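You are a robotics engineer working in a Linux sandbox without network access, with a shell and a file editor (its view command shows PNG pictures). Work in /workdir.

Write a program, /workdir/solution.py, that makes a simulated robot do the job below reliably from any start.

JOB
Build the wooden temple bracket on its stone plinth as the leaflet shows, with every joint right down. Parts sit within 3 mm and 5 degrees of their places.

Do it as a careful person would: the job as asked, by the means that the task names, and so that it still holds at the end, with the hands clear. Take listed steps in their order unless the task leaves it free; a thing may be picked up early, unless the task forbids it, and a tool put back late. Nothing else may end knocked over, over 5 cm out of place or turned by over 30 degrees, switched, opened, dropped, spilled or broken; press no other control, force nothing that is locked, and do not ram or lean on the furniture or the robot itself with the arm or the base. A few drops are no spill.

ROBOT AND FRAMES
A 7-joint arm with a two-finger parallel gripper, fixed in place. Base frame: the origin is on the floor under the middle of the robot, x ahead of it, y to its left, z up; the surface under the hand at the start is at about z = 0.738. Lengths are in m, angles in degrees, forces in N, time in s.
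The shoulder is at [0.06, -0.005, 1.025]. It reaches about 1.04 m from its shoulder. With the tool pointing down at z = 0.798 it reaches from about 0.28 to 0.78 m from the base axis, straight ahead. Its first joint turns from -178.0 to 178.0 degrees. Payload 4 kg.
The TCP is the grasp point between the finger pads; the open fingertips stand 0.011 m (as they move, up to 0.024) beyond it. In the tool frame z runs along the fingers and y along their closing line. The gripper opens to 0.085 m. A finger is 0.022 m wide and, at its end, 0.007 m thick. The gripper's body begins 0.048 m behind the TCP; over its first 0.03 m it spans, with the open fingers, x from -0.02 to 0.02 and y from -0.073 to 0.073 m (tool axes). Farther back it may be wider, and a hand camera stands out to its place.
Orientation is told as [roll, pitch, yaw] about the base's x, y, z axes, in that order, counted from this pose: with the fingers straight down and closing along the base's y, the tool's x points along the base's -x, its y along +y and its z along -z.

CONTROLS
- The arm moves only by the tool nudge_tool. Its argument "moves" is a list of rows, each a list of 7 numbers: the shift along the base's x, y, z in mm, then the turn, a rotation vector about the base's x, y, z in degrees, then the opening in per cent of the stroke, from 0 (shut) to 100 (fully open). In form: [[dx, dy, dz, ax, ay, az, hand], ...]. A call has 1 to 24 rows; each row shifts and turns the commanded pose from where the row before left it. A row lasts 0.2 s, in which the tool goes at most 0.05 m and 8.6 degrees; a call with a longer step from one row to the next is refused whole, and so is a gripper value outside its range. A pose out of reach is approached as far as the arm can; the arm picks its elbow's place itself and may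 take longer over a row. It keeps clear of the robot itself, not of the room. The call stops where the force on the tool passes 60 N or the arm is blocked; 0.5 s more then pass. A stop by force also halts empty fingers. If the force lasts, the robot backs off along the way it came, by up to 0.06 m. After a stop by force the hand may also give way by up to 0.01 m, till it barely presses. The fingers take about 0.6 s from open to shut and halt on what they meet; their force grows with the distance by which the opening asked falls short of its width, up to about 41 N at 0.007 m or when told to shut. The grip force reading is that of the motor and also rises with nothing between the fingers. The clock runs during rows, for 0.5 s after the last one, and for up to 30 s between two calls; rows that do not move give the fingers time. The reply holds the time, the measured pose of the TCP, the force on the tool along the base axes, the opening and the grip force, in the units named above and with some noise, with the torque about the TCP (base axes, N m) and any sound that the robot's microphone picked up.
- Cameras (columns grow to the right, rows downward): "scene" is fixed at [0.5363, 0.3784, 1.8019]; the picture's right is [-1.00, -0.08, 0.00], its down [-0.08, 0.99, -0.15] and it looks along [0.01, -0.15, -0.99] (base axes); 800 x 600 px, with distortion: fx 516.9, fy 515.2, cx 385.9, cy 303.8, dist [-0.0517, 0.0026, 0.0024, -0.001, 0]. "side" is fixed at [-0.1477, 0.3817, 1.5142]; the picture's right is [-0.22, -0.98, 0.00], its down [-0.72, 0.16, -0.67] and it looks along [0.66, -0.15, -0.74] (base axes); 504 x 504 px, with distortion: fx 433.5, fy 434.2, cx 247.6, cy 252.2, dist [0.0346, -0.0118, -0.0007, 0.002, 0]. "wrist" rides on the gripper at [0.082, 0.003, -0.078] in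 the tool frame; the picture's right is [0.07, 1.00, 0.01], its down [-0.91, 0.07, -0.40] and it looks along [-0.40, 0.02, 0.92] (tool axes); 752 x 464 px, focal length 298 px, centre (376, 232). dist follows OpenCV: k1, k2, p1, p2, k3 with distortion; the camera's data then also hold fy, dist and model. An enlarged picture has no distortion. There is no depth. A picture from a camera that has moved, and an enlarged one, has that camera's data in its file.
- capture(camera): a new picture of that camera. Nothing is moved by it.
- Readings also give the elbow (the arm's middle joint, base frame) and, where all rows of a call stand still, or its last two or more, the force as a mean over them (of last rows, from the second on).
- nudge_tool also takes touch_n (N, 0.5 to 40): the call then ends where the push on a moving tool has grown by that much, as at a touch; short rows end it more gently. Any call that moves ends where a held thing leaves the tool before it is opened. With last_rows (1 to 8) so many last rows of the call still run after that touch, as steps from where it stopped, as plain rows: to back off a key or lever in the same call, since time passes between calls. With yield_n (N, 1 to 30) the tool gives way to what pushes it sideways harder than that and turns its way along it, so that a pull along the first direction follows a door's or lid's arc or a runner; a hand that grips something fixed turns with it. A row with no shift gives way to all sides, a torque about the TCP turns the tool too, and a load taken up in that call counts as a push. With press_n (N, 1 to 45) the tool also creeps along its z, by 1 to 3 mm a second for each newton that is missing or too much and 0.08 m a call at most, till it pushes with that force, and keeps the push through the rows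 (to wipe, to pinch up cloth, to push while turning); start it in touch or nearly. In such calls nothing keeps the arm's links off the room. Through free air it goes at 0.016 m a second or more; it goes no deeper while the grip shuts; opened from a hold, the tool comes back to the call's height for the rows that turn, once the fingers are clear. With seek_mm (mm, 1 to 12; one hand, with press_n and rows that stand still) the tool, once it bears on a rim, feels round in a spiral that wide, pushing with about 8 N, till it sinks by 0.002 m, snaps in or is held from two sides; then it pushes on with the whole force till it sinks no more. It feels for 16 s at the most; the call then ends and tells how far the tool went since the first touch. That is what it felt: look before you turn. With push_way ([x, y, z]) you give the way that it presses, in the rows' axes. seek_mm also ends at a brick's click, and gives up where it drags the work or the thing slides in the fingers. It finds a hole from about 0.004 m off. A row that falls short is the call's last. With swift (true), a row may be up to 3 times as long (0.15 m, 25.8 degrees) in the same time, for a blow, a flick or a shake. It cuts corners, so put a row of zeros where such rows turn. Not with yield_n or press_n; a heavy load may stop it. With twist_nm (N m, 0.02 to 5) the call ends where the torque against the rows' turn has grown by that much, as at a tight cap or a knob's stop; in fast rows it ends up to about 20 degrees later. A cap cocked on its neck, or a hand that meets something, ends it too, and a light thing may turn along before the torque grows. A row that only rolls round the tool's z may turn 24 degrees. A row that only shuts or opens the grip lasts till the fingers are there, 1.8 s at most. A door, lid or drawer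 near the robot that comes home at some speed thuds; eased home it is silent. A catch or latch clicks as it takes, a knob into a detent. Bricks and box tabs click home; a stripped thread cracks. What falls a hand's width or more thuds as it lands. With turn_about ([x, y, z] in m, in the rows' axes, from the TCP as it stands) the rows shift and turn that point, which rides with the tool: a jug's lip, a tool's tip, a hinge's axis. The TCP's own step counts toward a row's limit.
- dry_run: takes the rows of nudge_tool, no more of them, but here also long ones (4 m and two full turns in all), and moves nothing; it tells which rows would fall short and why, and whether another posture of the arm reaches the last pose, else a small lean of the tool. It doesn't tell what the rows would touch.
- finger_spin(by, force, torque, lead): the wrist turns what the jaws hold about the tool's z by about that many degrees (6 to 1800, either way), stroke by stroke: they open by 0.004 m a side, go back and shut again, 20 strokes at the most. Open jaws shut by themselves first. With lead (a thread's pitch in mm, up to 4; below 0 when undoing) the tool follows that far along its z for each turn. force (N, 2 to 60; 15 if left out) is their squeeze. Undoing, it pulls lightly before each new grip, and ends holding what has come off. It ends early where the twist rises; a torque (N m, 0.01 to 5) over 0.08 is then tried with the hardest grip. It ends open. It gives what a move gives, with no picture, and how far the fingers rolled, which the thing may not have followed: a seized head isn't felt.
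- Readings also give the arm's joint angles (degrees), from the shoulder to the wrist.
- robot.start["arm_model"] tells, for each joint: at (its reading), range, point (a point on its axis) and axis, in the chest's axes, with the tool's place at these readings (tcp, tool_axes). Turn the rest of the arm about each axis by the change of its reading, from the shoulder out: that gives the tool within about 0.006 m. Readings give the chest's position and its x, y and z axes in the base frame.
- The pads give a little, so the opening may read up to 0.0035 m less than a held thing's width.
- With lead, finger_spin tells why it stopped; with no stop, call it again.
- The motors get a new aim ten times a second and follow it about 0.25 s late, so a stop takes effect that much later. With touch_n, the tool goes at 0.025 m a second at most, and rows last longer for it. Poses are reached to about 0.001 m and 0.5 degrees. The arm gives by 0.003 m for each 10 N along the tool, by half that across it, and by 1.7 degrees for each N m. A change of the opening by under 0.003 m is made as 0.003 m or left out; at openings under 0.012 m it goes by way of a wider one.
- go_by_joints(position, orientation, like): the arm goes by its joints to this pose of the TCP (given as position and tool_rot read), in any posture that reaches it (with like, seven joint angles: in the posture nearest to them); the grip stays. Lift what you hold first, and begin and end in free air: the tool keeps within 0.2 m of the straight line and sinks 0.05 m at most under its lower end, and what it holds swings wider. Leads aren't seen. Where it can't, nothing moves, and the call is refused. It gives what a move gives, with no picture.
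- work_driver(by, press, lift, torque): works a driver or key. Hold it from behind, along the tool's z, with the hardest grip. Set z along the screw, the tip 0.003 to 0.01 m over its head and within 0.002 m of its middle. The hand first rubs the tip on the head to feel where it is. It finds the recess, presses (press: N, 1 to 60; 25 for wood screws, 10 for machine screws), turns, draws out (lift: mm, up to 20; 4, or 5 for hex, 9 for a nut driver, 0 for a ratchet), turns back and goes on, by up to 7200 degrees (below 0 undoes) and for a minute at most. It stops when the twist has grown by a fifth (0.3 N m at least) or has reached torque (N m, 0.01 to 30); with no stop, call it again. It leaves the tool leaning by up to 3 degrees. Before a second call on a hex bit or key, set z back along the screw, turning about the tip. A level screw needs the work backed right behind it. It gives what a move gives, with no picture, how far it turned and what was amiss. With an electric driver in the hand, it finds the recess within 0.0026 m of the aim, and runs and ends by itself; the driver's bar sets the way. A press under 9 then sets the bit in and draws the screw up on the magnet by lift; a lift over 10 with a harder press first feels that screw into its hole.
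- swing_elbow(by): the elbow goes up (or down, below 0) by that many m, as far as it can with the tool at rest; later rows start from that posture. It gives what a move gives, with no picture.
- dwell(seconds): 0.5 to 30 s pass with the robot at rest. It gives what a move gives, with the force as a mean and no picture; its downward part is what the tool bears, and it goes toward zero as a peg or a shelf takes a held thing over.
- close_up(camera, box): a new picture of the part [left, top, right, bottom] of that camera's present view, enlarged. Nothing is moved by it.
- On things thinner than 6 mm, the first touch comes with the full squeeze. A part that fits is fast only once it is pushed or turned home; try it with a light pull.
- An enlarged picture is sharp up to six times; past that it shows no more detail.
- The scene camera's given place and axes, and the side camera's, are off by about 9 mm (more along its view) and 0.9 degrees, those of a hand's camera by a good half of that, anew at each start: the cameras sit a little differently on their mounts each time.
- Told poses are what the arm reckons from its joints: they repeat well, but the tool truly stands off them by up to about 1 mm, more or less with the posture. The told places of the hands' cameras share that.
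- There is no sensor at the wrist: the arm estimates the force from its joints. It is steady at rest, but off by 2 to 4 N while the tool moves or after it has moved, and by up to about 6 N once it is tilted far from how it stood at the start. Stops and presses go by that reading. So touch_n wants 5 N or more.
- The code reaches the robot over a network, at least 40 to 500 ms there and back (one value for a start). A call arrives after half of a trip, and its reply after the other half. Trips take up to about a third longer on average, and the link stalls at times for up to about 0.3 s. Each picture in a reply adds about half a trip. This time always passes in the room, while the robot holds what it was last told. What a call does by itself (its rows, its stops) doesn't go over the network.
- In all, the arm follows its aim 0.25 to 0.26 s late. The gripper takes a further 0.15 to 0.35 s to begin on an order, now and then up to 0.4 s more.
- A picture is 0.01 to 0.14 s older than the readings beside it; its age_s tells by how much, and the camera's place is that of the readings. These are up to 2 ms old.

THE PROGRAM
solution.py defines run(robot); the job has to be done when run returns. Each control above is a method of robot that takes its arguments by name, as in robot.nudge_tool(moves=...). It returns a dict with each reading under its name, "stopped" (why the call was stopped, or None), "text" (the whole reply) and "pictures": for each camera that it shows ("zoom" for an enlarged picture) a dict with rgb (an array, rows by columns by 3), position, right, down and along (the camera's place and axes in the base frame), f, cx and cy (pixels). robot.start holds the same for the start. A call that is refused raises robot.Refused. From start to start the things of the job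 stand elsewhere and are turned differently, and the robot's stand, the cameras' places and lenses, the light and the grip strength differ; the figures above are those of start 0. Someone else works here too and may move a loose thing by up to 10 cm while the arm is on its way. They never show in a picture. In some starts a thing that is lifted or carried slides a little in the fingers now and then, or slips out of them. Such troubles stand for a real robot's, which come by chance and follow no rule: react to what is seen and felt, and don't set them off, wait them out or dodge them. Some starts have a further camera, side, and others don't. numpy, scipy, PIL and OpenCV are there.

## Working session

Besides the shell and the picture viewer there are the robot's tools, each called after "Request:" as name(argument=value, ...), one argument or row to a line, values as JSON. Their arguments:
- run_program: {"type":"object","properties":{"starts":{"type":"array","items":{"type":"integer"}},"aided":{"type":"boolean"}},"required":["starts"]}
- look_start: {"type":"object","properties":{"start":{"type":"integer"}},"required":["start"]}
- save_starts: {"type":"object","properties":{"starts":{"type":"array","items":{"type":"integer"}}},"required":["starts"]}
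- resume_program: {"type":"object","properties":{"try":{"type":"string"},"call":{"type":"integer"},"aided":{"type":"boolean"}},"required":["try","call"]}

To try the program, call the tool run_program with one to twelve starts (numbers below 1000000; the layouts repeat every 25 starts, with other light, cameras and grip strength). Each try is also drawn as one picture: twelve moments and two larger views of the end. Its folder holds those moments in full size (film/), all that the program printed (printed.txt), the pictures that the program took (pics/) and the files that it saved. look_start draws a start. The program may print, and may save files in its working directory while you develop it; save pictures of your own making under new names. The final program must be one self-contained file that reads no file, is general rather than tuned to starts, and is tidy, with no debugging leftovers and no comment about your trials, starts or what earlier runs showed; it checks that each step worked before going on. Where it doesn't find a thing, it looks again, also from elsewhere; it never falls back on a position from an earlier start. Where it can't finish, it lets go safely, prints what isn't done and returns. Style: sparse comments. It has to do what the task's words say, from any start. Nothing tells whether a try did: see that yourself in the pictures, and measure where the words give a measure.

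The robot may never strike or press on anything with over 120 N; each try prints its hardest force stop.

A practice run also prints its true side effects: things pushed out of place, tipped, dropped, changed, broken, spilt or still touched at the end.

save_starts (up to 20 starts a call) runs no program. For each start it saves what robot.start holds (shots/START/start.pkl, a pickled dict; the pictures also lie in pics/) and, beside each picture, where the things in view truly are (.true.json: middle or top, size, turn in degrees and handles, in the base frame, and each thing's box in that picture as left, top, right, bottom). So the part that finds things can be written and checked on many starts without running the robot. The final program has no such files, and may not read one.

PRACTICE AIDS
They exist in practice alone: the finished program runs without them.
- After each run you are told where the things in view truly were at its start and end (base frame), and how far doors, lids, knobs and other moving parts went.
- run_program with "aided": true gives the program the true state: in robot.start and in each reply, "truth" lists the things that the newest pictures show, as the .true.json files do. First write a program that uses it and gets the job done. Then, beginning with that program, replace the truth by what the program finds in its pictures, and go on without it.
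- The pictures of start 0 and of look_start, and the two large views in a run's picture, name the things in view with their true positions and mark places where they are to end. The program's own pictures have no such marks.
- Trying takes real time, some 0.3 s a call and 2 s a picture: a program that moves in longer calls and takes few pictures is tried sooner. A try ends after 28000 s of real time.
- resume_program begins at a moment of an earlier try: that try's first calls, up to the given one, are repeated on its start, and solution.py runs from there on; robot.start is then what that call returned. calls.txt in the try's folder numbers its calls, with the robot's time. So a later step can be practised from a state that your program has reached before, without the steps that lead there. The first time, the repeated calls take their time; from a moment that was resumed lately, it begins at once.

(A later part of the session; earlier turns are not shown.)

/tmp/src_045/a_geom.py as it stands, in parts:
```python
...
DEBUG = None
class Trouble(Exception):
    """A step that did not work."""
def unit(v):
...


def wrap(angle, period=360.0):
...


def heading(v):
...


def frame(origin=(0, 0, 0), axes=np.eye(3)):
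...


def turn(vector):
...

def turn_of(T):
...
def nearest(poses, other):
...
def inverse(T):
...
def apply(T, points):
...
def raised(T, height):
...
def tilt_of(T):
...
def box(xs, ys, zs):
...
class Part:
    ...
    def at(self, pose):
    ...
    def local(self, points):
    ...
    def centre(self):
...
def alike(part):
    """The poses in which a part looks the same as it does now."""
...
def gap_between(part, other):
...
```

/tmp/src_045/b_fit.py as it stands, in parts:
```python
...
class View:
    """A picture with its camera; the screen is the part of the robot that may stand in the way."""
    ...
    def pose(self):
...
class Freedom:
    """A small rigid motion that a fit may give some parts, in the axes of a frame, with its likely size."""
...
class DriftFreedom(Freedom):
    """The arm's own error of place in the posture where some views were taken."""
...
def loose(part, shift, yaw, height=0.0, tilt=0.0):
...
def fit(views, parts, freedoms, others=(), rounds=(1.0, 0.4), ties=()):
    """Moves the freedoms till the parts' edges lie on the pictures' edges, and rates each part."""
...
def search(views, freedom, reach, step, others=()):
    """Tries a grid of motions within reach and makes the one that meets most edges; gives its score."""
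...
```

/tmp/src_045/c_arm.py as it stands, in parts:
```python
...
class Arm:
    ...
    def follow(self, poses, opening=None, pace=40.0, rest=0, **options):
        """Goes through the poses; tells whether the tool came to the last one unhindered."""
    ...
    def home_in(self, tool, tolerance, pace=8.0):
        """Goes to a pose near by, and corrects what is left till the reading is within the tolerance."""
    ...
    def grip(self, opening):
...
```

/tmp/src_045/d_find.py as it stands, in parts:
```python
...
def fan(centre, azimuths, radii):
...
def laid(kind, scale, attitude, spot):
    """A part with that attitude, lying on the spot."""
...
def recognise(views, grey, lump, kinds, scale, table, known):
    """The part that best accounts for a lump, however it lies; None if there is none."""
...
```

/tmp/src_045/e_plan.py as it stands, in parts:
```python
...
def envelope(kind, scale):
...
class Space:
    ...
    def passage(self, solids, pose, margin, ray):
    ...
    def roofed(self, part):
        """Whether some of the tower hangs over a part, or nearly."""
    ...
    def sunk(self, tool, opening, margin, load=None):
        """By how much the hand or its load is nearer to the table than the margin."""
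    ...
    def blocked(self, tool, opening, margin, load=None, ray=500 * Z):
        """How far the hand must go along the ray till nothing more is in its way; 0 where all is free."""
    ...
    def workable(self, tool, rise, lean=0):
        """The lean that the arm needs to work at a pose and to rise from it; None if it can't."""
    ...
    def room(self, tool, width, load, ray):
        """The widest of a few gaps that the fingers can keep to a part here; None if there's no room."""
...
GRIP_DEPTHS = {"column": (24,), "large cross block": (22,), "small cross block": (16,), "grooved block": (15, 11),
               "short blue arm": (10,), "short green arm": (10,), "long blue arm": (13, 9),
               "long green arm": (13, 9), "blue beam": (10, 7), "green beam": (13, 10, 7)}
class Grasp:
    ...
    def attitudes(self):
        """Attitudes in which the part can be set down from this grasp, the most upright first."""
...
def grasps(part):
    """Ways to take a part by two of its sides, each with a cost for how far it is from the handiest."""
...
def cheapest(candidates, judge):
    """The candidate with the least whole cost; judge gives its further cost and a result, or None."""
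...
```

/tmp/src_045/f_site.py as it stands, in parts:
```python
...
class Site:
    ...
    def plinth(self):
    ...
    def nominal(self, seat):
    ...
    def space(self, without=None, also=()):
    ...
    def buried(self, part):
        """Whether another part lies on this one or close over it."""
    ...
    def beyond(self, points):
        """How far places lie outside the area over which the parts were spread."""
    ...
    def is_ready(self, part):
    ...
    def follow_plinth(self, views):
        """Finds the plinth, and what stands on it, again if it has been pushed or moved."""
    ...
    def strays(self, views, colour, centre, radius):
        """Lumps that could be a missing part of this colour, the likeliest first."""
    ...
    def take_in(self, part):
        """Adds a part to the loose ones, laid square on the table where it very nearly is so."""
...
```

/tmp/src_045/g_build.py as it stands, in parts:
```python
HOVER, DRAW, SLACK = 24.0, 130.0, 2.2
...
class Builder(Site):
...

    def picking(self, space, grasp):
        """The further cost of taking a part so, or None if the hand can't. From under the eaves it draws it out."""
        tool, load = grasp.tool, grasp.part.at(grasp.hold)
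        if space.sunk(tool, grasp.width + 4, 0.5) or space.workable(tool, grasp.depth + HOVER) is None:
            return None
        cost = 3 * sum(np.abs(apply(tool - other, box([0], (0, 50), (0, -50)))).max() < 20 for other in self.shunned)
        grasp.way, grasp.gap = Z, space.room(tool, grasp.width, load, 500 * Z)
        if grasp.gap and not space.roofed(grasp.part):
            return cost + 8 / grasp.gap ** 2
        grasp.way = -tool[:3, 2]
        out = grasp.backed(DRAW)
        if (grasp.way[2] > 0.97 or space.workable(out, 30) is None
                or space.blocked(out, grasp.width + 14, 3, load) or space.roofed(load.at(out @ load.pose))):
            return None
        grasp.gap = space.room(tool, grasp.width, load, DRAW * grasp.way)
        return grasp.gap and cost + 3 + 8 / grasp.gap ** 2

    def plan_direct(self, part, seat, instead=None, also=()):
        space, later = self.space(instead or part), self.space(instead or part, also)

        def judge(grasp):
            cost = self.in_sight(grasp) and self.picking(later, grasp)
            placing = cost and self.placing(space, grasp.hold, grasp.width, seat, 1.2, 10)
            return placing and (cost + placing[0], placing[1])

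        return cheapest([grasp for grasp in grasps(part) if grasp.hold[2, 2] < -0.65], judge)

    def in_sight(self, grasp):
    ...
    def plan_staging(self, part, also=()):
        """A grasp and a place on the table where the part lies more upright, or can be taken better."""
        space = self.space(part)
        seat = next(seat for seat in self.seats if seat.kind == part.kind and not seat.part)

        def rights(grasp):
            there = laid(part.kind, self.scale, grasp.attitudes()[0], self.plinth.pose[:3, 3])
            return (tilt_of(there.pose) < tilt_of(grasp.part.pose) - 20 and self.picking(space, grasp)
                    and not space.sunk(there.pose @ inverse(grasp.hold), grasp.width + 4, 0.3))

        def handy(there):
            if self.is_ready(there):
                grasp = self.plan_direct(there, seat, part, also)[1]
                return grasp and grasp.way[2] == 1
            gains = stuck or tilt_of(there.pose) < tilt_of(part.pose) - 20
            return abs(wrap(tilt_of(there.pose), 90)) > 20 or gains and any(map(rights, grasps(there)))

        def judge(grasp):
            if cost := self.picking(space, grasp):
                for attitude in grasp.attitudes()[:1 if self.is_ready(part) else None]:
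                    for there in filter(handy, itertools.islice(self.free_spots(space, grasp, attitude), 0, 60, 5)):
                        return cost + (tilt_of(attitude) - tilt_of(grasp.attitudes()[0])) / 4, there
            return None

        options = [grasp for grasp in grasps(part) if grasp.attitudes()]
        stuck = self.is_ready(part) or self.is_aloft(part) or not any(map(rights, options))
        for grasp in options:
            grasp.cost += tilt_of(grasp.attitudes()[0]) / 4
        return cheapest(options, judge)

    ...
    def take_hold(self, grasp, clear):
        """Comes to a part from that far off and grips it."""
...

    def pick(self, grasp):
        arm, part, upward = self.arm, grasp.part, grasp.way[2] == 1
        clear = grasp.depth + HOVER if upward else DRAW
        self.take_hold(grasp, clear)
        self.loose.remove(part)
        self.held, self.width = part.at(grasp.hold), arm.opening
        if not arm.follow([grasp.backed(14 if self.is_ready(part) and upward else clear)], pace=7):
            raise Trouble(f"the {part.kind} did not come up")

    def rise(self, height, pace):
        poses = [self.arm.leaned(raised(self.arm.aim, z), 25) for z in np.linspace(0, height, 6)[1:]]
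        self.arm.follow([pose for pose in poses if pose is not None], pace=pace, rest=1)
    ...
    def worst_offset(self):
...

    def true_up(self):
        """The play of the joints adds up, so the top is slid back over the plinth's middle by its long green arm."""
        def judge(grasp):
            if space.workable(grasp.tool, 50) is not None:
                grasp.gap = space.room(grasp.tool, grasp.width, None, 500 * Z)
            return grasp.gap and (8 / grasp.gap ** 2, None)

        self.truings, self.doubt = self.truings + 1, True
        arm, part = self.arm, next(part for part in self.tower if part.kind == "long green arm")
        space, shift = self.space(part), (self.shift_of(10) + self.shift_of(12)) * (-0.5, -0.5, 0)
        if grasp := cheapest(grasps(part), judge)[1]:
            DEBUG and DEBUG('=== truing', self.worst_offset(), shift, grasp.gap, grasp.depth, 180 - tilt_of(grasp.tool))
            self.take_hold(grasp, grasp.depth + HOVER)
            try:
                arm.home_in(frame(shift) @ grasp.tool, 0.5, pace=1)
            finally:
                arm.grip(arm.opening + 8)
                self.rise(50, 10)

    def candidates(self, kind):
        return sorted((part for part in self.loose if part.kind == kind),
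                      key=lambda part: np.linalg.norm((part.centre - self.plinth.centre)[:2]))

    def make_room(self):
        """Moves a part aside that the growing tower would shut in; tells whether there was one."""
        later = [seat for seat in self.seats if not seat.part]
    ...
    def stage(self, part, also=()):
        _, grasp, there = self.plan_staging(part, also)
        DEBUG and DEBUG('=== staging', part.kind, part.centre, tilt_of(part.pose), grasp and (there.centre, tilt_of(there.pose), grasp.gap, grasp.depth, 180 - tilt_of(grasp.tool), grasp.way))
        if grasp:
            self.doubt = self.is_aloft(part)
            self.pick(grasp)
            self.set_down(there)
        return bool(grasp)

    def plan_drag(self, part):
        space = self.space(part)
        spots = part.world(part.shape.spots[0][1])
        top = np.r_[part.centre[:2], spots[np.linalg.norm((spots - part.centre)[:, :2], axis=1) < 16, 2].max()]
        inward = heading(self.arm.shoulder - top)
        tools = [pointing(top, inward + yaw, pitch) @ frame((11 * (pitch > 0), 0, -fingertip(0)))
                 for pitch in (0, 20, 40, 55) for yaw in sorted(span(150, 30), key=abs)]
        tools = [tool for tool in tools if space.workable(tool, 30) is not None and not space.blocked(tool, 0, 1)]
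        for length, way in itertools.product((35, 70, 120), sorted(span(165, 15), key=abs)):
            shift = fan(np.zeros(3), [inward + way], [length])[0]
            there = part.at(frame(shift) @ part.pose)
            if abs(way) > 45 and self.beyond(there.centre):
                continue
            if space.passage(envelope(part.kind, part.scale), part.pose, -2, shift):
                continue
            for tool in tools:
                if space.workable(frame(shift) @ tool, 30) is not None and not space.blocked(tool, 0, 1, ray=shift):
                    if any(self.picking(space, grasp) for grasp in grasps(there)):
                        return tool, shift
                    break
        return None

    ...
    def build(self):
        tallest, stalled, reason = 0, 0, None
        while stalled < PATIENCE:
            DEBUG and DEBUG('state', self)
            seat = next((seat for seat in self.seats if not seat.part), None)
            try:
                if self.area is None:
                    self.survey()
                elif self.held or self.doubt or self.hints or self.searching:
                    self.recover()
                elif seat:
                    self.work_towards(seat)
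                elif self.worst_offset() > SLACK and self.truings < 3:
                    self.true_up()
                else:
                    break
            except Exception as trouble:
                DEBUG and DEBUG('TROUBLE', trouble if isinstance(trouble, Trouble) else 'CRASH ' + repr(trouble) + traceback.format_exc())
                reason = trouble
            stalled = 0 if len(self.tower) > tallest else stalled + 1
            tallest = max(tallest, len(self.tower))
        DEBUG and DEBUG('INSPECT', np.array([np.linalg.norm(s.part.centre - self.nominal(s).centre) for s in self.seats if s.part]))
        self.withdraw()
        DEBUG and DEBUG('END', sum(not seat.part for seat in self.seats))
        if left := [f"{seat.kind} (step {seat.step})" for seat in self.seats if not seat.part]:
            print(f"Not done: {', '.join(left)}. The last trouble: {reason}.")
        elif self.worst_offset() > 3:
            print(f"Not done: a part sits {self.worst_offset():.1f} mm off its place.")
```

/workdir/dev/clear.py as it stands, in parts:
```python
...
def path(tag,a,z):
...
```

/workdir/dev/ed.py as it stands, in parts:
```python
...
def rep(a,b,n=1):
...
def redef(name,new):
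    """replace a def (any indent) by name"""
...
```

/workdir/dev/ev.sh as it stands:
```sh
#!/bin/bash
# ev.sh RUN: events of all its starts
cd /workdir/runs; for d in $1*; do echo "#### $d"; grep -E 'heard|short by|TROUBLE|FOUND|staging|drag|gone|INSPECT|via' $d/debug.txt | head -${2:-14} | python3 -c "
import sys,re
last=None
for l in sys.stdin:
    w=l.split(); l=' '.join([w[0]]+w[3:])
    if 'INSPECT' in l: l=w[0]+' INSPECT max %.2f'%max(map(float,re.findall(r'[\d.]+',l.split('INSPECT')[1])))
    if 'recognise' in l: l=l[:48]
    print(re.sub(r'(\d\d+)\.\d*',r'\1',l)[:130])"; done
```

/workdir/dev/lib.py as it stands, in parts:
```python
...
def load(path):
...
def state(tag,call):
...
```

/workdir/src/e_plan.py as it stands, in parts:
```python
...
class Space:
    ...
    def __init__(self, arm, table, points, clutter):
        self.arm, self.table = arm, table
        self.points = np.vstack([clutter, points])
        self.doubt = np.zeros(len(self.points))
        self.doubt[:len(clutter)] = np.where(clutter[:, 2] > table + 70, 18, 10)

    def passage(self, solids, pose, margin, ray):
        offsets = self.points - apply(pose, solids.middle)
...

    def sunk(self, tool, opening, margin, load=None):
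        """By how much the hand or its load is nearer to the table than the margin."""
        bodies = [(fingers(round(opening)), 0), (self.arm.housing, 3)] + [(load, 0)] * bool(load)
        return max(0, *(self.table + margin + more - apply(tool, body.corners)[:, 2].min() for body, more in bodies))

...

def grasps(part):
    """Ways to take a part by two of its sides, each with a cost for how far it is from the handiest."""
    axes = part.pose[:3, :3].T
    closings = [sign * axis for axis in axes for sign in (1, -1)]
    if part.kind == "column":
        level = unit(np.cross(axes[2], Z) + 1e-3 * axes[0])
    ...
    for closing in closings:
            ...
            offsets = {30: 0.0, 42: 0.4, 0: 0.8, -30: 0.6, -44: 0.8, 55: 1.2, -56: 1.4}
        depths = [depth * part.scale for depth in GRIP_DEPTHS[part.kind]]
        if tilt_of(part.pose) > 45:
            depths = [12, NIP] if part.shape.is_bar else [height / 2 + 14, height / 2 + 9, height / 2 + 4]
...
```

```bash
cd /workdir; cat dev/lib.py | head -30; dev/ev.sh 047 | cut -c1-150; grep -n "=== plan" runs/047_start96/debug.txt | cut -c1-50 | tail -9; python - <<'E'
import glob,os
d='runs/046_start102'
pics=[int(os.path.basename(f)[:3]) for f in sorted(glob.glob(d+'/pics/*.png'))[3:]]
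calls=[l.split() for l in open(d+'/calls.txt') if l[0].isdigit()]
idx=[i for i,c in enumerate(calls) if c[3] in('close_up','capture')]
for pic in (209,315,414,440,467,516,548,555):
    j=pics.index(pic); a,b=idx[j],idx[j+1]
    print(pic,'call',calls[a][0],[round(float(calls[i][1])-float(calls[i-1][1]),1) for i in range(a+1,b)])
E
```

```text
import glob,json,sys,os,pickle,time
sys.path.insert(0,'/workdir/dev')
from mont import mont
exec(compile(''.join(open(f).read() for f in sorted(glob.glob('/workdir/src/[a-y]_*.py'))),'/tmp/all.py','exec'))
open('/tmp/all.py','w').write(''.join(open(f).read() for f in sorted(glob.glob('/workdir/src/[a-y]_*.py'))))
np.set_printoptions(precision=2,suppress=True,linewidth=200)
def load(path):
    p=json.load(open(path[:-4]+'.json')); p['rgb']=cv2.imread(path)[...,::-1].copy(); return p
def draw(view,parts,k=1,others=()):
    im=cv2.resize(view.rgb[...,::-1],None,fx=k,fy=k,interpolation=cv2.INTER_CUBIC)
    for t in trace_all([view],parts,others,2):
        g,tr=t.match(t.part.world(t.points),0.3)
        for p,q in zip(t.origin,tr):
            cv2.circle(im,tuple(int(x) for x in ((p+0.5)*k-0.5)*16),12,(255,255,0) if q>0.25 else (255,0,255),-1,cv2.LINE_AA,4)
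    return im
NAMES={'stone plinth':'plinth','round column':'column'}
def truth(i):
    th={}
    for f in glob.glob(f'/workdir/shots/{i}/pics/*.true.json'):
        for t in json.load(open(f))['things']: th[(t['name'],tuple(t['centre']))]=t
    th=list(th.values()); s=[t for t in th if t['name']=='long green arm'][0]['size'][0]/.194
    return [Part(NAMES.get(t['name'],t['name']),frame([1000*t['centre'][0],1000*t['centre'][1],1000*t['foot_top_z'][0]])@turn(t['yaw']*Z),s) for t in th]
class FakeRobot:
    def __init__(s,start): s.start=start
def survey_data(i):
    d=sorted(glob.glob(f'/workdir/runs/00[78]_start{i}'))[-1]
    st,log=pickle.load(open(d+'/log.pkl','rb'))
    arm=Arm(FakeRobot(st)); files=[f for f in sorted(glob.glob(d+'/pics/*.png')) if '/000_' not in f]
    assert len(files)==len(log)
    V={}
#### 047_start102
57 === staging green beam [389 469 742] 0.00 ([533 235 742] 0.00 7 12 15 [0. 0. 1.])
239 TROUBLE the long blue arm is not where it was
261 FOUND long blue arm [367 433 747] 0.90 0.19 0.16
468 INSPECT max 1.81
#### 047_start96
124 TROUBLE retry short green arm
218 !! heard: thud
218 TROUBLE the hand was stopped on its way
243 FOUND grooved block [633 144 751] 0.71 90 0.38
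243 === staging grooved block [633 144 751] 90 ([635 145 751] 90 7 24 15 [0. 0. 1.])
279 FOUND grooved block [635 146 751] 0.70 90 0.63
279 === staging grooved block [635 146 751] 90 ([635 125 746] 0.00 7 24 30 [0. 0. 1.])
448 TROUBLE the hand was stopped on its way
464 FOUND blue beam [275 621 747] 0.91 0.78 0.67
539 INSPECT max 1.19
221:345  625  587 === plan grooved block [355.34 3
238:365  659  619 === plan grooved block [598.69  
252:384  690  652 === plan grooved block [675.34  
266:403  724  690 === plan grooved block [825.53 2
280:422  753  724 === plan blue beam [463.87 382.1
294:438  779  749 === plan blue beam [276.   622.3
303:464  836  782 === plan blue beam [275.31 621. 
317:483  866  814 === plan green beam [340.51 453.
339:512  928  887 === plan green beam [312.64 515.
209 call 183 [0.9, 1.1, 3.4]
315 call 280 [1.4, 1.8, 1.4, 1.4, 0.6, 1.2, 4.8]
414 call 373 [7.6, 2.8, 2.7, 1.8, 2.9, 4.5]
440 call 397 [16.8, 2.8, 4.8, 1.8, 2.2, 3.3]
467 call 422 [12.7, 2.8, 3.2, 1.8, 2.2, 4.5]
516 call 469 [1.3, 1.6, 1.4, 1.0, 2.4, 1.4, 1.3, 2.2]
548 call 499 [1.3, 1.6, 1.6, 1.6, 5.8, 4.0]
555 call 506 [1.1, 2.4, 1.6, 1.8, 1.2, 5.4, 2.4]
```

```bash
cd /workdir/dev; sed -n 31,60p lib.py | grep -n "def " ; cat > u1.py <<'E'
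from lib import *
b=state('047_start102',468)
m=b.arm.mounts['wrist']
files={int(os.path.basename(f)[:3]):f for f in sorted(glob.glob('/workdir/runs/046_start102/pics/*.png'))}
print([k for k in files if 315<=k<=340 or 467<k<495 or 565<k<660])
for ks,top in (([k for k in files if 315<k<340][-4:],8),([k for k in files if 340<k<361][-1:],9),([k for k in files if 378<k<399][-1:],9),([414],9),([428,430,433],9),([455,457,460],9),([k for k in files if 467<k<495][3:6],9),([533,535,538],10),([k for k in files if 569<k][:3],10),([k for k in files if 585<k<605][-1:],10),([k for k in files if 605<k<624][-1:],11),([k for k in files if 624<k<657][-3:],11),([678,680,683],12),([695,697,700],12),([731,733,736],12)):
    V=[View(load(files[k]),m) for k in ks]
    tw=[b.nominal(s) for s in b.seats if 4<=s.step<=top]; ref=[p for p in tw if p.kind=='long blue arm'][0]; p0=ref.pose
    search(V,Freedom(tw,frame(b.plinth.centre),[1]*6),[4,4,0,0,0,4],0.8)
    fit(V,tw,[Freedom(tw,frame(b.plinth.centre),[2,2,1,0,0,3])]+[DriftFreedom([v],0.5) for v in V])
    print(ks,turn_of(ref.pose@inverse(p0))[2].round(2),(ref.pose-p0)[:3,3],round(ref.quality,2))
E
python u1.py
```

```text
10:    def __init__(s,d,last=None):
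14:    def __getattr__(s,name):
15:        def call(**kw):
24:def folder(tag):
26:def state(tag,call):
30:def views_in(tag,a,z,call=None):Traceback (most recent call last):
  File "/workdir/dev/u1.py", line 2, in <module>
    b=state('047_start102',468)
  File "/workdir/dev/lib.py", line 57, in state
    d=folder(tag); R=Replay(d); b=load_state(d,call,R); R.n=b.call
  File "/workdir/dev/lib.py", line 55, in folder
    r,_,s=str(tag).partition(':'); return sorted(glob.glob(f'/workdir/runs/{int(r):03d}_start{s or "*"}'))[0]
                                                                            ~~~^^^
ValueError: invalid literal for int() with base 10: '047_start102'
```

```bash
cd /workdir/dev; sed -i "s/'047_start102'/'47:102'/" u1.py; python u1.py
```

```text
[315, 324, 326, 329, 331, 334, 337, 340, 474, 478, 480, 482, 484, 487, 489, 491, 493, 568, 570, 573, 576, 578, 580, 583, 585, 592, 595, 597, 600, 605, 612, 615, 617, 620, 624, 630, 633, 636, 639, 643, 646, 649, 651, 654, 657]
[329, 331, 334, 337] 0.26 [-0.69 -1.27 -1.29] 0.89
[357] -0.07 [-0.65  0.37 -0.12] 0.87
[396] 0.09 [-0.23 -0.08  0.18] 0.55
[414] 0.04 [-0.15 -0.27 -0.09] 0.54
[428, 430, 433] 0.09 [-0.42 -0.18 -0.51] 0.59
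[455, 457, 460] 0.08 [-0.16 -0.4  -0.57] 0.59
[482, 484, 487] 0.07 [-0.32 -0.35 -0.44] 0.59
[533, 535, 538] 0.14 [-0.39 -0.41 -0.41] 0.9
[570, 573, 576] 0.15 [-0.34 -0.36 -0.34] 0.92
[600] 0.27 [-0.69 -0.37 -0.75] 0.74
[620] 0.21 [-0.6  -0.29 -0.1 ] 0.96
[649, 651, 654] 0.31 [-0.39 -0.28 -0.61] 0.84
[678, 680, 683] 0.5 [ 0.04 -0.92 -0.59] 0.82
[695, 697, 700] 0.85 [ 0.84 -0.33 -0.85] 0.67
[731, 733, 736] 0.83 [ 0.37 -0.08 -0.69] 0.67
```

```bash
cd /workdir/dev; cat > u1.py <<'E'
from lib import *
b=state('47:102',468)
m=b.arm.mounts['wrist']; print(b.plinth.pose[:3,3],heading(b.plinth.pose[:,0]))
files={int(os.path.basename(f)[:3]):f for f in sorted(glob.glob('/workdir/runs/046_start102/pics/*.png'))}
for s in b.seats[1:]: s.part=b.nominal(s)
for ks in ([678,680,683],[695,697,700],[713,715,718],[731,733,736]):
    V=[View(load(files[k]),m) for k in ks]
    for _ in range(2): b.follow_plinth(V)
    print(ks,round(b.worst_offset(),1))
    print(' | '.join('%d %s %.1f'%(s.step,((s.part.centre-b.nominal(s).centre)@b.plinth.pose[:3,:2]).round(1),wrap(heading(s.part.pose[:,0])-heading(b.nominal(s).pose[:,0]),90)) for s in b.seats if s.step in(3,8,9,10,11,12)))
d='/workdir/runs/046_start102'
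pics=sorted(files)[1:]
calls=[l.split() for l in open(d+'/calls.txt') if l[0].isdigit()]
idx=[i for i,c in enumerate(calls) if c[3] in('close_up','capture')]
for pic in (685,702,720):
    j=pics.index(pic); a,z=idx[j],idx[j+1]
    print(pic,'call',calls[a][0],[round(float(calls[i][1])-float(calls[i-1][1]),1) for i in range(a+1,z)])
E
python u1.py; grep -n "def true_up" -A24 ../src/g_build.py | grep DEBUG; cat x_trials.py | head -40; grep -n "RESUME" -B1 -A12 x_debug.py | head -50
```

```text
[513.43 415.77 732.92] -88.77552830021814
[678, 680, 683] 3.6
3 [0.1 0.4] 1.7 | 8 [0.5 0. ] 1.0 | 9 [0.4 0.1] 2.1 | 10 [0.8 1.3] 0.5 | 10 [ 0.7 -1.1] 0.3 | 10 [-2.6  0.2] -0.3 | 10 [3.6 0.1] 0.1 | 11 [0.4 0.4] -0.1 | 11 [1.7 0.3] -0.2 | 12 [1.1 0.1] 0.5 | 12 [0.9 0.5] 0.5
[695, 697, 700] 3.9
3 [0.3 0.4] 2.1 | 8 [0.  0.8] 1.7 | 9 [-0.   0.8] 2.6 | 10 [0.1 3. ] 1.1 | 10 [ 0.3 -1.3] 0.9 | 10 [-3.5  1.1] 0.7 | 10 [3.8 1. ] 1.0 | 11 [-1.   1.3] 0.4 | 11 [1.4 1.2] 0.4 | 12 [0.4 1.8] 0.9 | 12 [0.4 0.5] 0.9
[713, 715, 718] 4.0
3 [-0.1  0.5] 1.9 | 8 [-0.2  0.8] 1.8 | 9 [-0.3  0.5] 2.6 | 10 [-0.2  3.1] 1.1 | 10 [ 0.  -1.5] 0.9 | 10 [-3.9  0.7] 0.7 | 10 [3.7 0.7] 1.0 | 11 [-1.4  0.9] 0.5 | 11 [1.1 0.8] 0.5 | 12 [0.1 1.8] 0.9 | 12 [0.1 0.3] 0.9
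[731, 733, 736] 4.0
3 [-0.1  0.5] 2.1 | 8 [-0.3  0.8] 1.8 | 9 [-0.3  0.5] 2.6 | 10 [-0.3  3.1] 1.1 | 10 [-0.  -1.5] 0.8 | 10 [-4.   0.7] 0.7 | 10 [3.4 0.6] 0.9 | 11 [-1.4  0.8] 0.5 | 11 [0.9 0.7] 0.5 | 12 [-0.   1.8] 0.9 | 12 [-0.   0.2] 0.8
685 call 632 [1.4, 1.9, 1.4, 1.2, 1.0, 1.4, 2.8, 0.9, 2.6]
702 call 649 [1.5, 1.8, 1.4, 1.2, 1.0, 1.2, 2.8, 0.9, 2.6]
720 call 666 [1.5, 1.8, 1.4, 1.0, 1.0, 1.0, 1.4, 2.8, 0.9, 2.6]
341-            DEBUG and DEBUG('=== truing', self.worst_offset(), shift, grasp.gap, grasp.depth, 180 - tilt_of(grasp.tool))

LIMIT = 3000
def high_look(self, seat, tag):
    arm = self.arm
    view = arm.look(np.vstack([self.nominal(s).bounds for s in self.seats[16:19]]))
    n = self.nominal(seat); g = n.at(frame(self.shift_of(10)) @ n.pose); others = [s.part for s in self.seats[:16]]
    search([view], loose(g, 1, 1), [4, 4, 0, 0, 0, 2], 1.0, others); fit([view], [g], [loose(g, 2, 2, 0.5, 0.3)], others)
    res = []; parts = [g]; out = np.sign(g.pose[:3, 1] @ (g.centre - self.plinth.centre)); o = g.pose[:3, 1] * out; bad = False
    for s in self.seats[16:18]:
        best = None
        for pitch in range(0, 10, 2):
            p = s.part.at(about(s.part.pose[:3, 3] + 13 * o - 5 * Z, turn(pitch * np.cross(Z, o))) @ s.part.pose)
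            search([view], Freedom([p], frame(p.centre, p.pose[:3, :3]), [1] * 6), [4, 2, 0, 0, 1, 4], 1.0, others + [g])
            fit([view], [p], [Freedom([p], frame(p.centre, p.pose[:3, :3]), [2, 1, 0.3, 0.2, 1, 2])], others + [g])
            if best is None or p.quality > best.quality: best = p
        p = best; parts.append(p); pitch = np.degrees(p.pose[:3, 2] @ o); bad |= pitch > 3.5
        lap = min((g.local(p.world((x, 0, 20))) * self.scale for x in (-82, 82)), key=lambda v: abs(v[1]))
        rear = (p.centre - arm.pose[:3, 3]) @ arm.pose[:3, 0] < 0
        res.append('%s al %.1f out %.1f pitch %.1f' % ('R' if rear else 'F', lap[0] - np.sign(lap[0]) * 82 * self.scale, lap[1] * out, pitch))
    DEBUG('TRIAL', *tag, ' | '.join(res), 'FAIL' if bad else 'ok', view=view, parts=parts)
def insert(self, seat):
    arm = self.arm; rng = np.random.default_rng(int(self.table * 100))
    _goal = self.goal
    try:
        for n in range(16):
            off = -off if n % 2 else rng.uniform(-1, 1, 3) * (1.2, 0.4, 0.7) * (n > 0)
            E = frame((off[0], off[1], 0)) @ turn(off[2] * Z)
            def goal(seat, like=None):
                g = _goal(seat, like); nom = self.nominal(seat)
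                block = [s for s in seat.joints if 'block' in s.kind][0]
                return g.at(frame(block.part.centre - self.nominal(block).centre) @ nearest(alike(nom), g.pose) @ E)
            self.goal, self.eased = goal, lambda seat, goal: goal
            self.approach(seat)
            ok = self.lower(seat, np.zeros(2)); tool = arm.aim; f = arm.force
            arm.grip(arm.opening + 7); self.rise(32, 10); low = arm.aim
            arm.grip(70); self.rise(95, 30); arm.follow([], rest=2)
            high_look(self, seat, (off, int(bool(ok)), f[2]))
            arm.follow([low], self.width + 12, rest=2); arm.home_in(raised(tool, 20), 0.6); arm.follow([tool], pace=4); arm.grip(0)
            self.rise(35, 4)
    except Trouble as e: DEBUG('TROUBLE', e)
1-np.set_printoptions(precision=2, suppress=True, linewidth=200)
2:_t0 = time.time(); _summary = []; _states = {}; RESUME = None; STOP = 99; LIMIT = 2400
3-class _Spy:
4-    def __init__(self, robot):
5-        self.robot, self.start, self.Refused, self.n, self.log, self.truth, self.t = robot, robot.start, robot.Refused, 0, [], None, 0
6-    def __getattr__(self, name):
7-        def call(**kw):
8-            self.n += 1
9-            if time.time() - _t0 > LIMIT: _summary.append('TIME CAP'); raise KeyboardInterrupt
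10-            try:
11-                r = getattr(self.robot, name)(**kw)
12-            except self.Refused as e:
13-                self.log.append((name, kw, str(e))); DEBUG('REFUSED', str(e)); raise
14-            self.log.append((name, kw, {k: ({c: {a: b for a, b in p.items() if a != 'rgb'} for c, p in v.items()} if k == 'pictures' else v) for k, v in r.items()}))
--
44-    try:
45:        if RESUME:
46:            folder, call = RESUME
47-            _spy.start, log, _ = pickle.load(open(folder + '/log.pkl', 'rb'))
48-            _spy.log, _spy.n = log[:call], call
49-            b = load_state(folder, call, _spy); assert b.call == call
50-            b.build()
51-        else:
52-            _run(_spy)
53-    except KeyboardInterrupt: pass
54-    except Exception:
55-        DEBUG('CRASH', traceback.format_exc()); _summary.append(traceback.format_exc()[-200:])
56-    print('\n'.join(_summary[:3] + _summary[3:][-4:]))
57-    pickle.dump((_spy.start, _spy.log, _states), open('log.pkl', 'wb'))
```

```bash
cd /workdir/dev; cat > u2.py <<'E'
from lib import *
b=state('47:96',438)
m=b.arm.mounts['wrist']
files={int(os.path.basename(f)[:3]):f for f in sorted(glob.glob('/workdir/runs/046_start96/pics/*.png'))}
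V=[View(load(files[k]),m) for k in files if 496<=k<=500]
b.loose=[p for p in b.loose if p.kind!='blue beam']
l=b.strays(V,'blue',b.plinth.centre+(-50,70,0),150)[0]
b.take_in(recognise(V,b.palette.grey,l,['blue beam'],b.scale,b.table,b.parts)); p=b.loose[-1]
pickle.dump(p.pose,open('/tmp/p96.pkl','wb'))
print(b.scale,b.plinth.local(p.centre),heading((inverse(b.plinth.pose)@p.pose)[:,0]),tilt_of(p.pose),gap_between(b.plinth,p),b.buried(p),b.plinth.local(b.arm.shoulder))
sp=b.space(p); print(sp.roofed(p))
for g in grasps(p):
    t=g.tool; load=p.at(g.hold); w=-t[:3,2]
    if not sp.sunk(t,g.width+4,0.5) and sp.room(t,g.width,load,DRAW*w):
        out=frame(DRAW*w)@t
        print(p.local(t[:3,3]),w,sp.workable(t,34),sp.workable(out,30),sp.blocked(out,g.width+14,3,load),sp.roofed(load.at(out@load.pose)))
E
python u2.py | head -30
```

```text
0.9253895575767801 [-106.81   11.57   10.  ] -75.89071853602397 179.99999914622634 11.125409517025602 False [ -38.05 -601.82  310.37]
True
[ 17.22  -0.   -10.51] [-0.57 -0.66  0.5 ] None None 103.77167841303381 True
[ 17.22  -0.   -14.29] [-0.57 -0.66  0.5 ] None None 103.77167841303381 True
[ 45.88  -0.   -12.4 ] [-0.52 -0.6   0.6 ] None None 90.53572540328055 True
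[ 45.88  -0.   -16.18] [-0.52 -0.6   0.6 ] None None 90.53572540328055 True
[ 47.22  -0.   -14.29] [-0.57 -0.66  0.5 ] None None 103.77167841303381 True
[ 58.06  -0.   -14.08] [-0.46 -0.54  0.71] None None 76.84779685880892 True
[ 58.06  -0.   -17.87] [-0.46 -0.54  0.71] None None 76.84779685880892 True
[ 59.88  -0.   -12.4 ] [-0.52 -0.6   0.6 ] None None 90.53572540328055 True
[ 59.88  -0.   -16.18] [-0.52 -0.6   0.6 ] None None 90.53572540328055 True
[ 61.22  -0.   -14.29] [-0.57 -0.66  0.5 ] None None 103.77167841303381 True
```

```bash
cd /workdir/dev; cat > u3.py <<'E'
from lib import *
# coverage of parts lying near the plinth
rng=np.random.default_rng(int(sys.argv[1])); res=collections.defaultdict(list); bad=[]; slow=0
for tag in sys.argv[2:]:
    b=state(tag,9999); b.loose=[]; b.held=None
    for n in (4,7,10,11,12,14,15,16,17,18,19):
        for i,s in enumerate(b.seats):
            if i: s.part=b.nominal(s) if i<n else None
        kind=b.seats[n].kind; k=0
        while k<6:
            att=turn(rng.uniform(0,360)*Z)@turn(rng.choice([0,0,90,180])*X)
            p=laid(kind,b.scale,att,fan(b.plinth.pose[:3,3],[rng.uniform(0,360)],[rng.uniform(75,170)])[0])
            if gap_between(b.plinth,p)<3 or b.beyond(p.centre)>10: continue
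            k+=1; b.loose=[p]; sp=b.space(p); t=time.time()
            r='g' if cheapest(grasps(p),lambda g:(c:=b.picking(sp,g)) and (c,0))[1] else 'd' if b.plan_drag(p) else '-'
            slow=max(slow,time.time()-t)
            res[n,kind].append(r)
            if r=='-': bad.append((tag,n,kind,p.pose))
for k,v in res.items(): print(k,collections.Counter(v).most_common())
print('slowest',round(slow,1)); pickle.dump(bad,open(f'/tmp/bad{sys.argv[1]}.pkl','wb'))
E
(time python u3.py 1 44:72 44:73 44:74 44:75 47:96) 2>&1 | grep -v "^$\|user\|sys"; grep -n "\.way\b\|DRAW" ../src/*.py | cut -c1-190
```

```text
Still running in the background as job /tmp/bash_jobs.1000/2b7609625a18 (pid 20618).
```

```bash
cat /tmp/bash_jobs.1000/2b7609625a18/stdout
```

```text
(4, 'short green arm') [('g', 30)]
(7, 'grooved block') [('g', 30)]
(10, 'long blue arm') [('g', 29), ('d', 1)]
(11, 'long green arm') [('g', 29), ('d', 1)]
(12, 'grooved block') [('g', 28), ('-', 2)]
(14, 'grooved block') [('g', 24), ('-', 4), ('d', 2)]
(15, 'grooved block') [('g', 30)]
(16, 'blue beam') [('g', 22), ('d', 5), ('-', 3)]
(17, 'blue beam') [('g', 20), ('-', 7), ('d', 3)]
(18, 'green beam') [('g', 16), ('-', 10), ('d', 4)]
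(19, 'green beam') [('-', 13), ('g', 9), ('d', 8)]
slowest 40.2
real	12m0.486s
../src/e_plan.py:102:        self.gap, self.way = None, Z
../src/e_plan.py:109:        return frame(distance * self.way) @ self.tool
../src/g_build.py:3:HOVER, DRAW, SLACK = 24.0, 130.0, 2.2
../src/g_build.py:47:        grasp.way, grasp.gap = Z, space.room(tool, grasp.width, load, 500 * Z)
../src/g_build.py:50:        grasp.way = -tool[:3, 2]
../src/g_build.py:51:        out = grasp.backed(DRAW)
../src/g_build.py:52:        if (grasp.way[2] > 0.97 or space.workable(out, 30) is None
../src/g_build.py:55:        grasp.gap = space.room(tool, grasp.width, load, DRAW * grasp.way)
../src/g_build.py:110:                return grasp and grasp.way[2] == 1
../src/g_build.py:188:        arm, part, upward = self.arm, grasp.part, grasp.way[2] == 1
../src/g_build.py:189:        clear = grasp.depth + HOVER if upward else DRAW
../src/g_build.py:360:                if not any(self.picking(space, grasp) and grasp.way[2] == 1 for grasp in grasps(part)):
../src/g_build.py:369:        DEBUG and DEBUG('=== staging', part.kind, part.centre, tilt_of(part.pose), grasp and (there.centre, tilt_of(there.pose), grasp.gap, grasp.depth, 180 - tilt_of(g
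```

```bash
cd /workdir/dev; sed -n '/    def pick(/,/    def rise/p' ../src/g_build.py | grep -n DEBUG | cut -c1-200; grep -n "grasp.way" ../src/g_build.py | grep DEBUG | cut -c150-300; cat > e.py <<'E'
from ed import *
rep('''        self.gap, self.way = None, Z
''','''        self.gap, self.way, self.draw = None, Z, []
''')
rep('''        self.doubt[:len(clutter)] = np.where(clutter[:, 2] > table + 70, 18, 10)
''','''        self.doubt[:len(clutter)] = np.where(clutter[:, 2] > table + 70, 18, 10)
        self.exits = functools.lru_cache(None)(self.find_exits)
''')
rep('''    def sunk(self, tool''','''    def find_exits(self, part):
        """Pairs of a lift and a level shift that bring a part out from under the eaves, the shortest first."""
        hull, exits = envelope(part.kind, part.scale), []
        for lift, way in itertools.product((6, 40), range(0, 360, 30)):
            for shift in fan(np.zeros(3), [way], (30, 60, 100, 150)):
                if self.passage(hull, raised(part.pose, lift), -1, shift):
                    break
                if not self.roofed(part.at(frame(shift - 12 * unit(shift)) @ part.pose)):
                    exits.append((lift * Z, shift))
                    break
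        return sorted(exits, key=lambda pair: np.linalg.norm(pair, axis=1).sum())

    def sunk(self, tool''')
redef('picking','''
    def picking(self, space, grasp):
        """The further cost of taking a part so, or None if the hand can't. From under the eaves it draws it out."""
        def in_open(shift, load=None):
            out = frame(shift) @ tool
            return space.workable(out, 30) is not None and not space.blocked(out, grasp.width + 14, 3, load)

        tool, part, load = grasp.tool, grasp.part, grasp.part.at(grasp.hold)
        if space.sunk(tool, grasp.width + 4, 0.5) or space.workable(tool, grasp.depth + HOVER) is None:
            return None
        cost = 3 * sum(np.abs(apply(tool - other, box([0], (0, 50), (0, -50)))).max() < 20 for other in self.shunned)
        grasp.way, grasp.draw, grasp.gap = Z, [], space.room(tool, grasp.width, load, 500 * Z)
        if grasp.gap and not space.roofed(part):
            return cost + 8 / grasp.gap ** 2
        grasp.way, back = -tool[:3, 2], -DRAW * tool[:3, 2]
        if grasp.way[2] <= 0.97 and in_open(back, load) and not space.roofed(part.at(frame(back) @ part.pose)):
            grasp.draw, grasp.gap = [back], space.room(tool, grasp.width, load, back)
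            if grasp.gap:
                return cost + 3 + 8 / grasp.gap ** 2
        grasp.gap = space.roofed(part) and in_open(back) and space.room(tool, grasp.width, None, back)
        for lift, shift in space.exits(part) if grasp.gap else []:
            if (in_open(lift + shift, load) and not space.blocked(tool, grasp.width, 0.5, load, lift)
                    and not space.blocked(frame(lift) @ tool, grasp.width, 2, ray=shift)):
                grasp.draw = [lift, lift + shift]
                return cost + 6 + 8 / grasp.gap ** 2
        return None
''')
rep("return grasp and grasp.way[2] == 1","return grasp and not grasp.draw")
rep("if not any(self.picking(space, grasp) and grasp.way[2] == 1 for grasp in grasps(part)):",
    "if space.roofed(part) or not any(self.picking(space, g) and not g.draw for g in grasps(part)):")
redef('pick','''
    def pick(self, grasp):
        arm, part = self.arm, grasp.part
        clear = DRAW if grasp.draw else grasp.depth + HOVER
        self.take_hold(grasp, clear)
        self.loose.remove(part)
        self.held, self.width = part.at(grasp.hold), arm.opening
        shifts = grasp.draw or [(14 if self.is_ready(part) else clear) * Z]
        if not arm.follow([frame(shift) @ grasp.tool for shift in shifts], pace=7):
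            raise Trouble(f"the {part.kind} did not come up")
''')
rep('''def grasps(part):
''','''def grasps(part, by_ends=False):
''')
rep('''        depths = [depth * part.scale for depth in GRIP_DEPTHS[part.kind]]
''','''        if by_ends and part.shape.is_bar:
            offsets |= {side * (part.shape.high[0] - 12): 6.0 for side in (1, -1)}
        depths = [depth * part.scale for depth in GRIP_DEPTHS[part.kind]]
''')
rep("options = [grasp for grasp in grasps(part) if grasp.attitudes()]","options = [grasp for grasp in grasps(part, by_ends=True) if grasp.attitudes()]")
rep("if any(self.picking(space, grasp) for grasp in grasps(there)):","if any(self.picking(space, grasp) for grasp in grasps(there, by_ends=True)):")
redef('worst_offset','''
    def offset(self, seat):
        return np.linalg.norm(seat.part.centre - self.nominal(seat).centre)

    def worst_offset(self):
        return max(map(self.offset, self.seats))
''')
redef('true_up','''
    def true_up(self):
        """The play of the joints adds up, so the top is slid and turned back to its place by one of its long arms."""
        def judge(grasp):
            if space.workable(grasp.tool, 50) is not None:
                grasp.gap = space.room(grasp.tool, grasp.width, None, 500 * Z)
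            return grasp.gap and (8 / grasp.gap ** 2, None)

        def error(seat):
            return max(self.offset(upper) for upper in self.seats if seat in upper.joints)

        arm, self.truings, self.doubt = self.arm, self.truings + 1, True
        for seat in sorted((seat for seat in self.seats if "long" in seat.kind), key=error, reverse=True):
            part, space = seat.part, self.space(seat.part)
            motion = nearest(alike(self.nominal(seat)), part.pose) @ inverse(part.pose)
            if grasp := cheapest(grasps(part), judge)[1]:
                DEBUG and DEBUG('=== truing', seat.kind, self.worst_offset(), apply(motion, part.centre) - part.centre, turn_of(motion), grasp.gap, grasp.depth, 180 - tilt_of(grasp.tool))
                self.take_hold(grasp, grasp.depth + 2 * HOVER)
                try:
                    arm.home_in(motion @ grasp.tool, 0.5, pace=1)
                finally:
                    arm.grip(arm.opening + 8)
                    self.rise(50, 10)
                return
''')
rep("self.truings < 3","self.truings < 4")
rep("180 - tilt_of(grasp.tool), grasp.way)","180 - tilt_of(grasp.tool), grasp.draw)")
E
python e.py; sed -i 's/cheapest(grasps(p),/cheapest(grasps(p,True),/; s/for n in (4,7,10,11,12,14,15,16,17,18,19)/for n in (11,12,14,15,16,17,18,19)/' u3.py; (timeout 560 python u3.py 1 44:72 44:73 44:74 > /tmp/o1 2>&1 & timeout 560 python u3.py 2 44:75 47:96 44:76 >/tmp/o2 2>&1; wait); cat /tmp/o1 /tmp/o2
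```

```text
.depth, 180 - tilt_of(grasp.tool), grasp.way))
```

```bash
cd /workdir/dev; cat > u4.py <<'E'
from lib import *
bad=pickle.load(open('/tmp/bad1.pkl','rb'))[int(sys.argv[1])::2]; B={}
for tag,n,kind,pose in bad:
    b=B[tag]=B.get(tag) or state(tag,9999); b.held=None
    for i,s in enumerate(b.seats):
        if i: s.part=b.nominal(s) if i<n else None
    p=Part(kind,pose,b.scale); b.loose=[p]; sp=b.space(p); t=time.time()
    g=cheapest(grasps(p,True),lambda g:(c:=b.picking(sp,g)) and (c,0))[1]
    R=frame(b.plinth.centre)@turn(heading(b.plinth.centre-b.arm.shoulder)*Z); L=inverse(R)@pose
    print('ok %.0fs'%(time.time()-t) if g else '\n%s %d %s at %s hd %.0f tilt %.0f r %.0f exits %d roofed %d %.0fs\n'%(tag,n,kind,apply(inverse(R),p.centre)[:2].round(),wrap(heading(L[:,0]),180),tilt_of(pose),np.hypot(*b.plinth.centre[:2]),len(sp.exits(p)),sp.roofed(p),time.time()-t),end=' ',flush=True)
E
(timeout 500 python u4.py 0 > /tmp/o1 2>&1 & timeout 500 python u4.py 1 >/tmp/o2 2>&1; wait); cat /tmp/o1 /tmp/o2 | grep -v "^ *$"
```

```text
ok 22s ok 7s 
44:73 14 grooved block at [-81.   8.] hd 10 tilt 0 r 595 exits 16 roofed 1 21s
 ok 28s ok 42s 
44:74 16 blue beam at [139.  90.] hd -2 tilt 90 r 625 exits 2 roofed 0 5s
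 ok 11s 
44:74 18 green beam at [155.  54.] hd -44 tilt 0 r 625 exits 4 roofed 1 15s
 ok 27s ok 24s 
44:74 19 green beam at [ 84. -99.] hd 20 tilt 0 r 625 exits 10 roofed 1 15s
44:75 14 grooved block at [96. 37.] hd -23 tilt 0 r 651 exits 16 roofed 1 10s
44:75 16 blue beam at [121. -38.] hd 82 tilt 180 r 651 exits 22 roofed 0 0s
 ok 27s ok 12s ok 13s 
47:96 14 grooved block at [ 23. -84.] hd 29 tilt 0 r 607 exits 16 roofed 1 16s
47:96 18 green beam at [134.  26.] hd -37 tilt 0 r 607 exits 6 roofed 1 18s
 ok 23s ok 17s ok 28s 
44:73 12 grooved block at [ 87. -11.] hd 57 tilt 180 r 595 exits 16 roofed 1 18s
 ok 25s 
44:73 19 green beam at [  11. -103.] hd -12 tilt 0 r 595 exits 10 roofed 1 9s
 ok 12s 
44:74 17 blue beam at [156.  20.] hd -87 tilt 0 r 625 exits 16 roofed 0 0s
44:74 17 blue beam at [117. -94.] hd 5 tilt 0 r 625 exits 10 roofed 1 7s
 ok 19s ok 24s ok 11s 
44:74 19 green beam at [ 98. -16.] hd -82 tilt 0 r 625 exits 10 roofed 1 33s
44:75 14 grooved block at [97. 20.] hd -54 tilt 0 r 651 exits 18 roofed 1 12s
 ok 20s ok 27s 
44:75 19 green beam at [99. 14.] hd -55 tilt 90 r 651 exits 2 roofed 1 21s
47:96 12 grooved block at [97.  2.] hd 27 tilt 180 r 607 exits 16 roofed 1 16s
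 ok 13s 
47:96 18 green beam at [-10. -92.] hd -10 tilt 0 r 607 exits 10 roofed 1 9s
 ok 24s 
```

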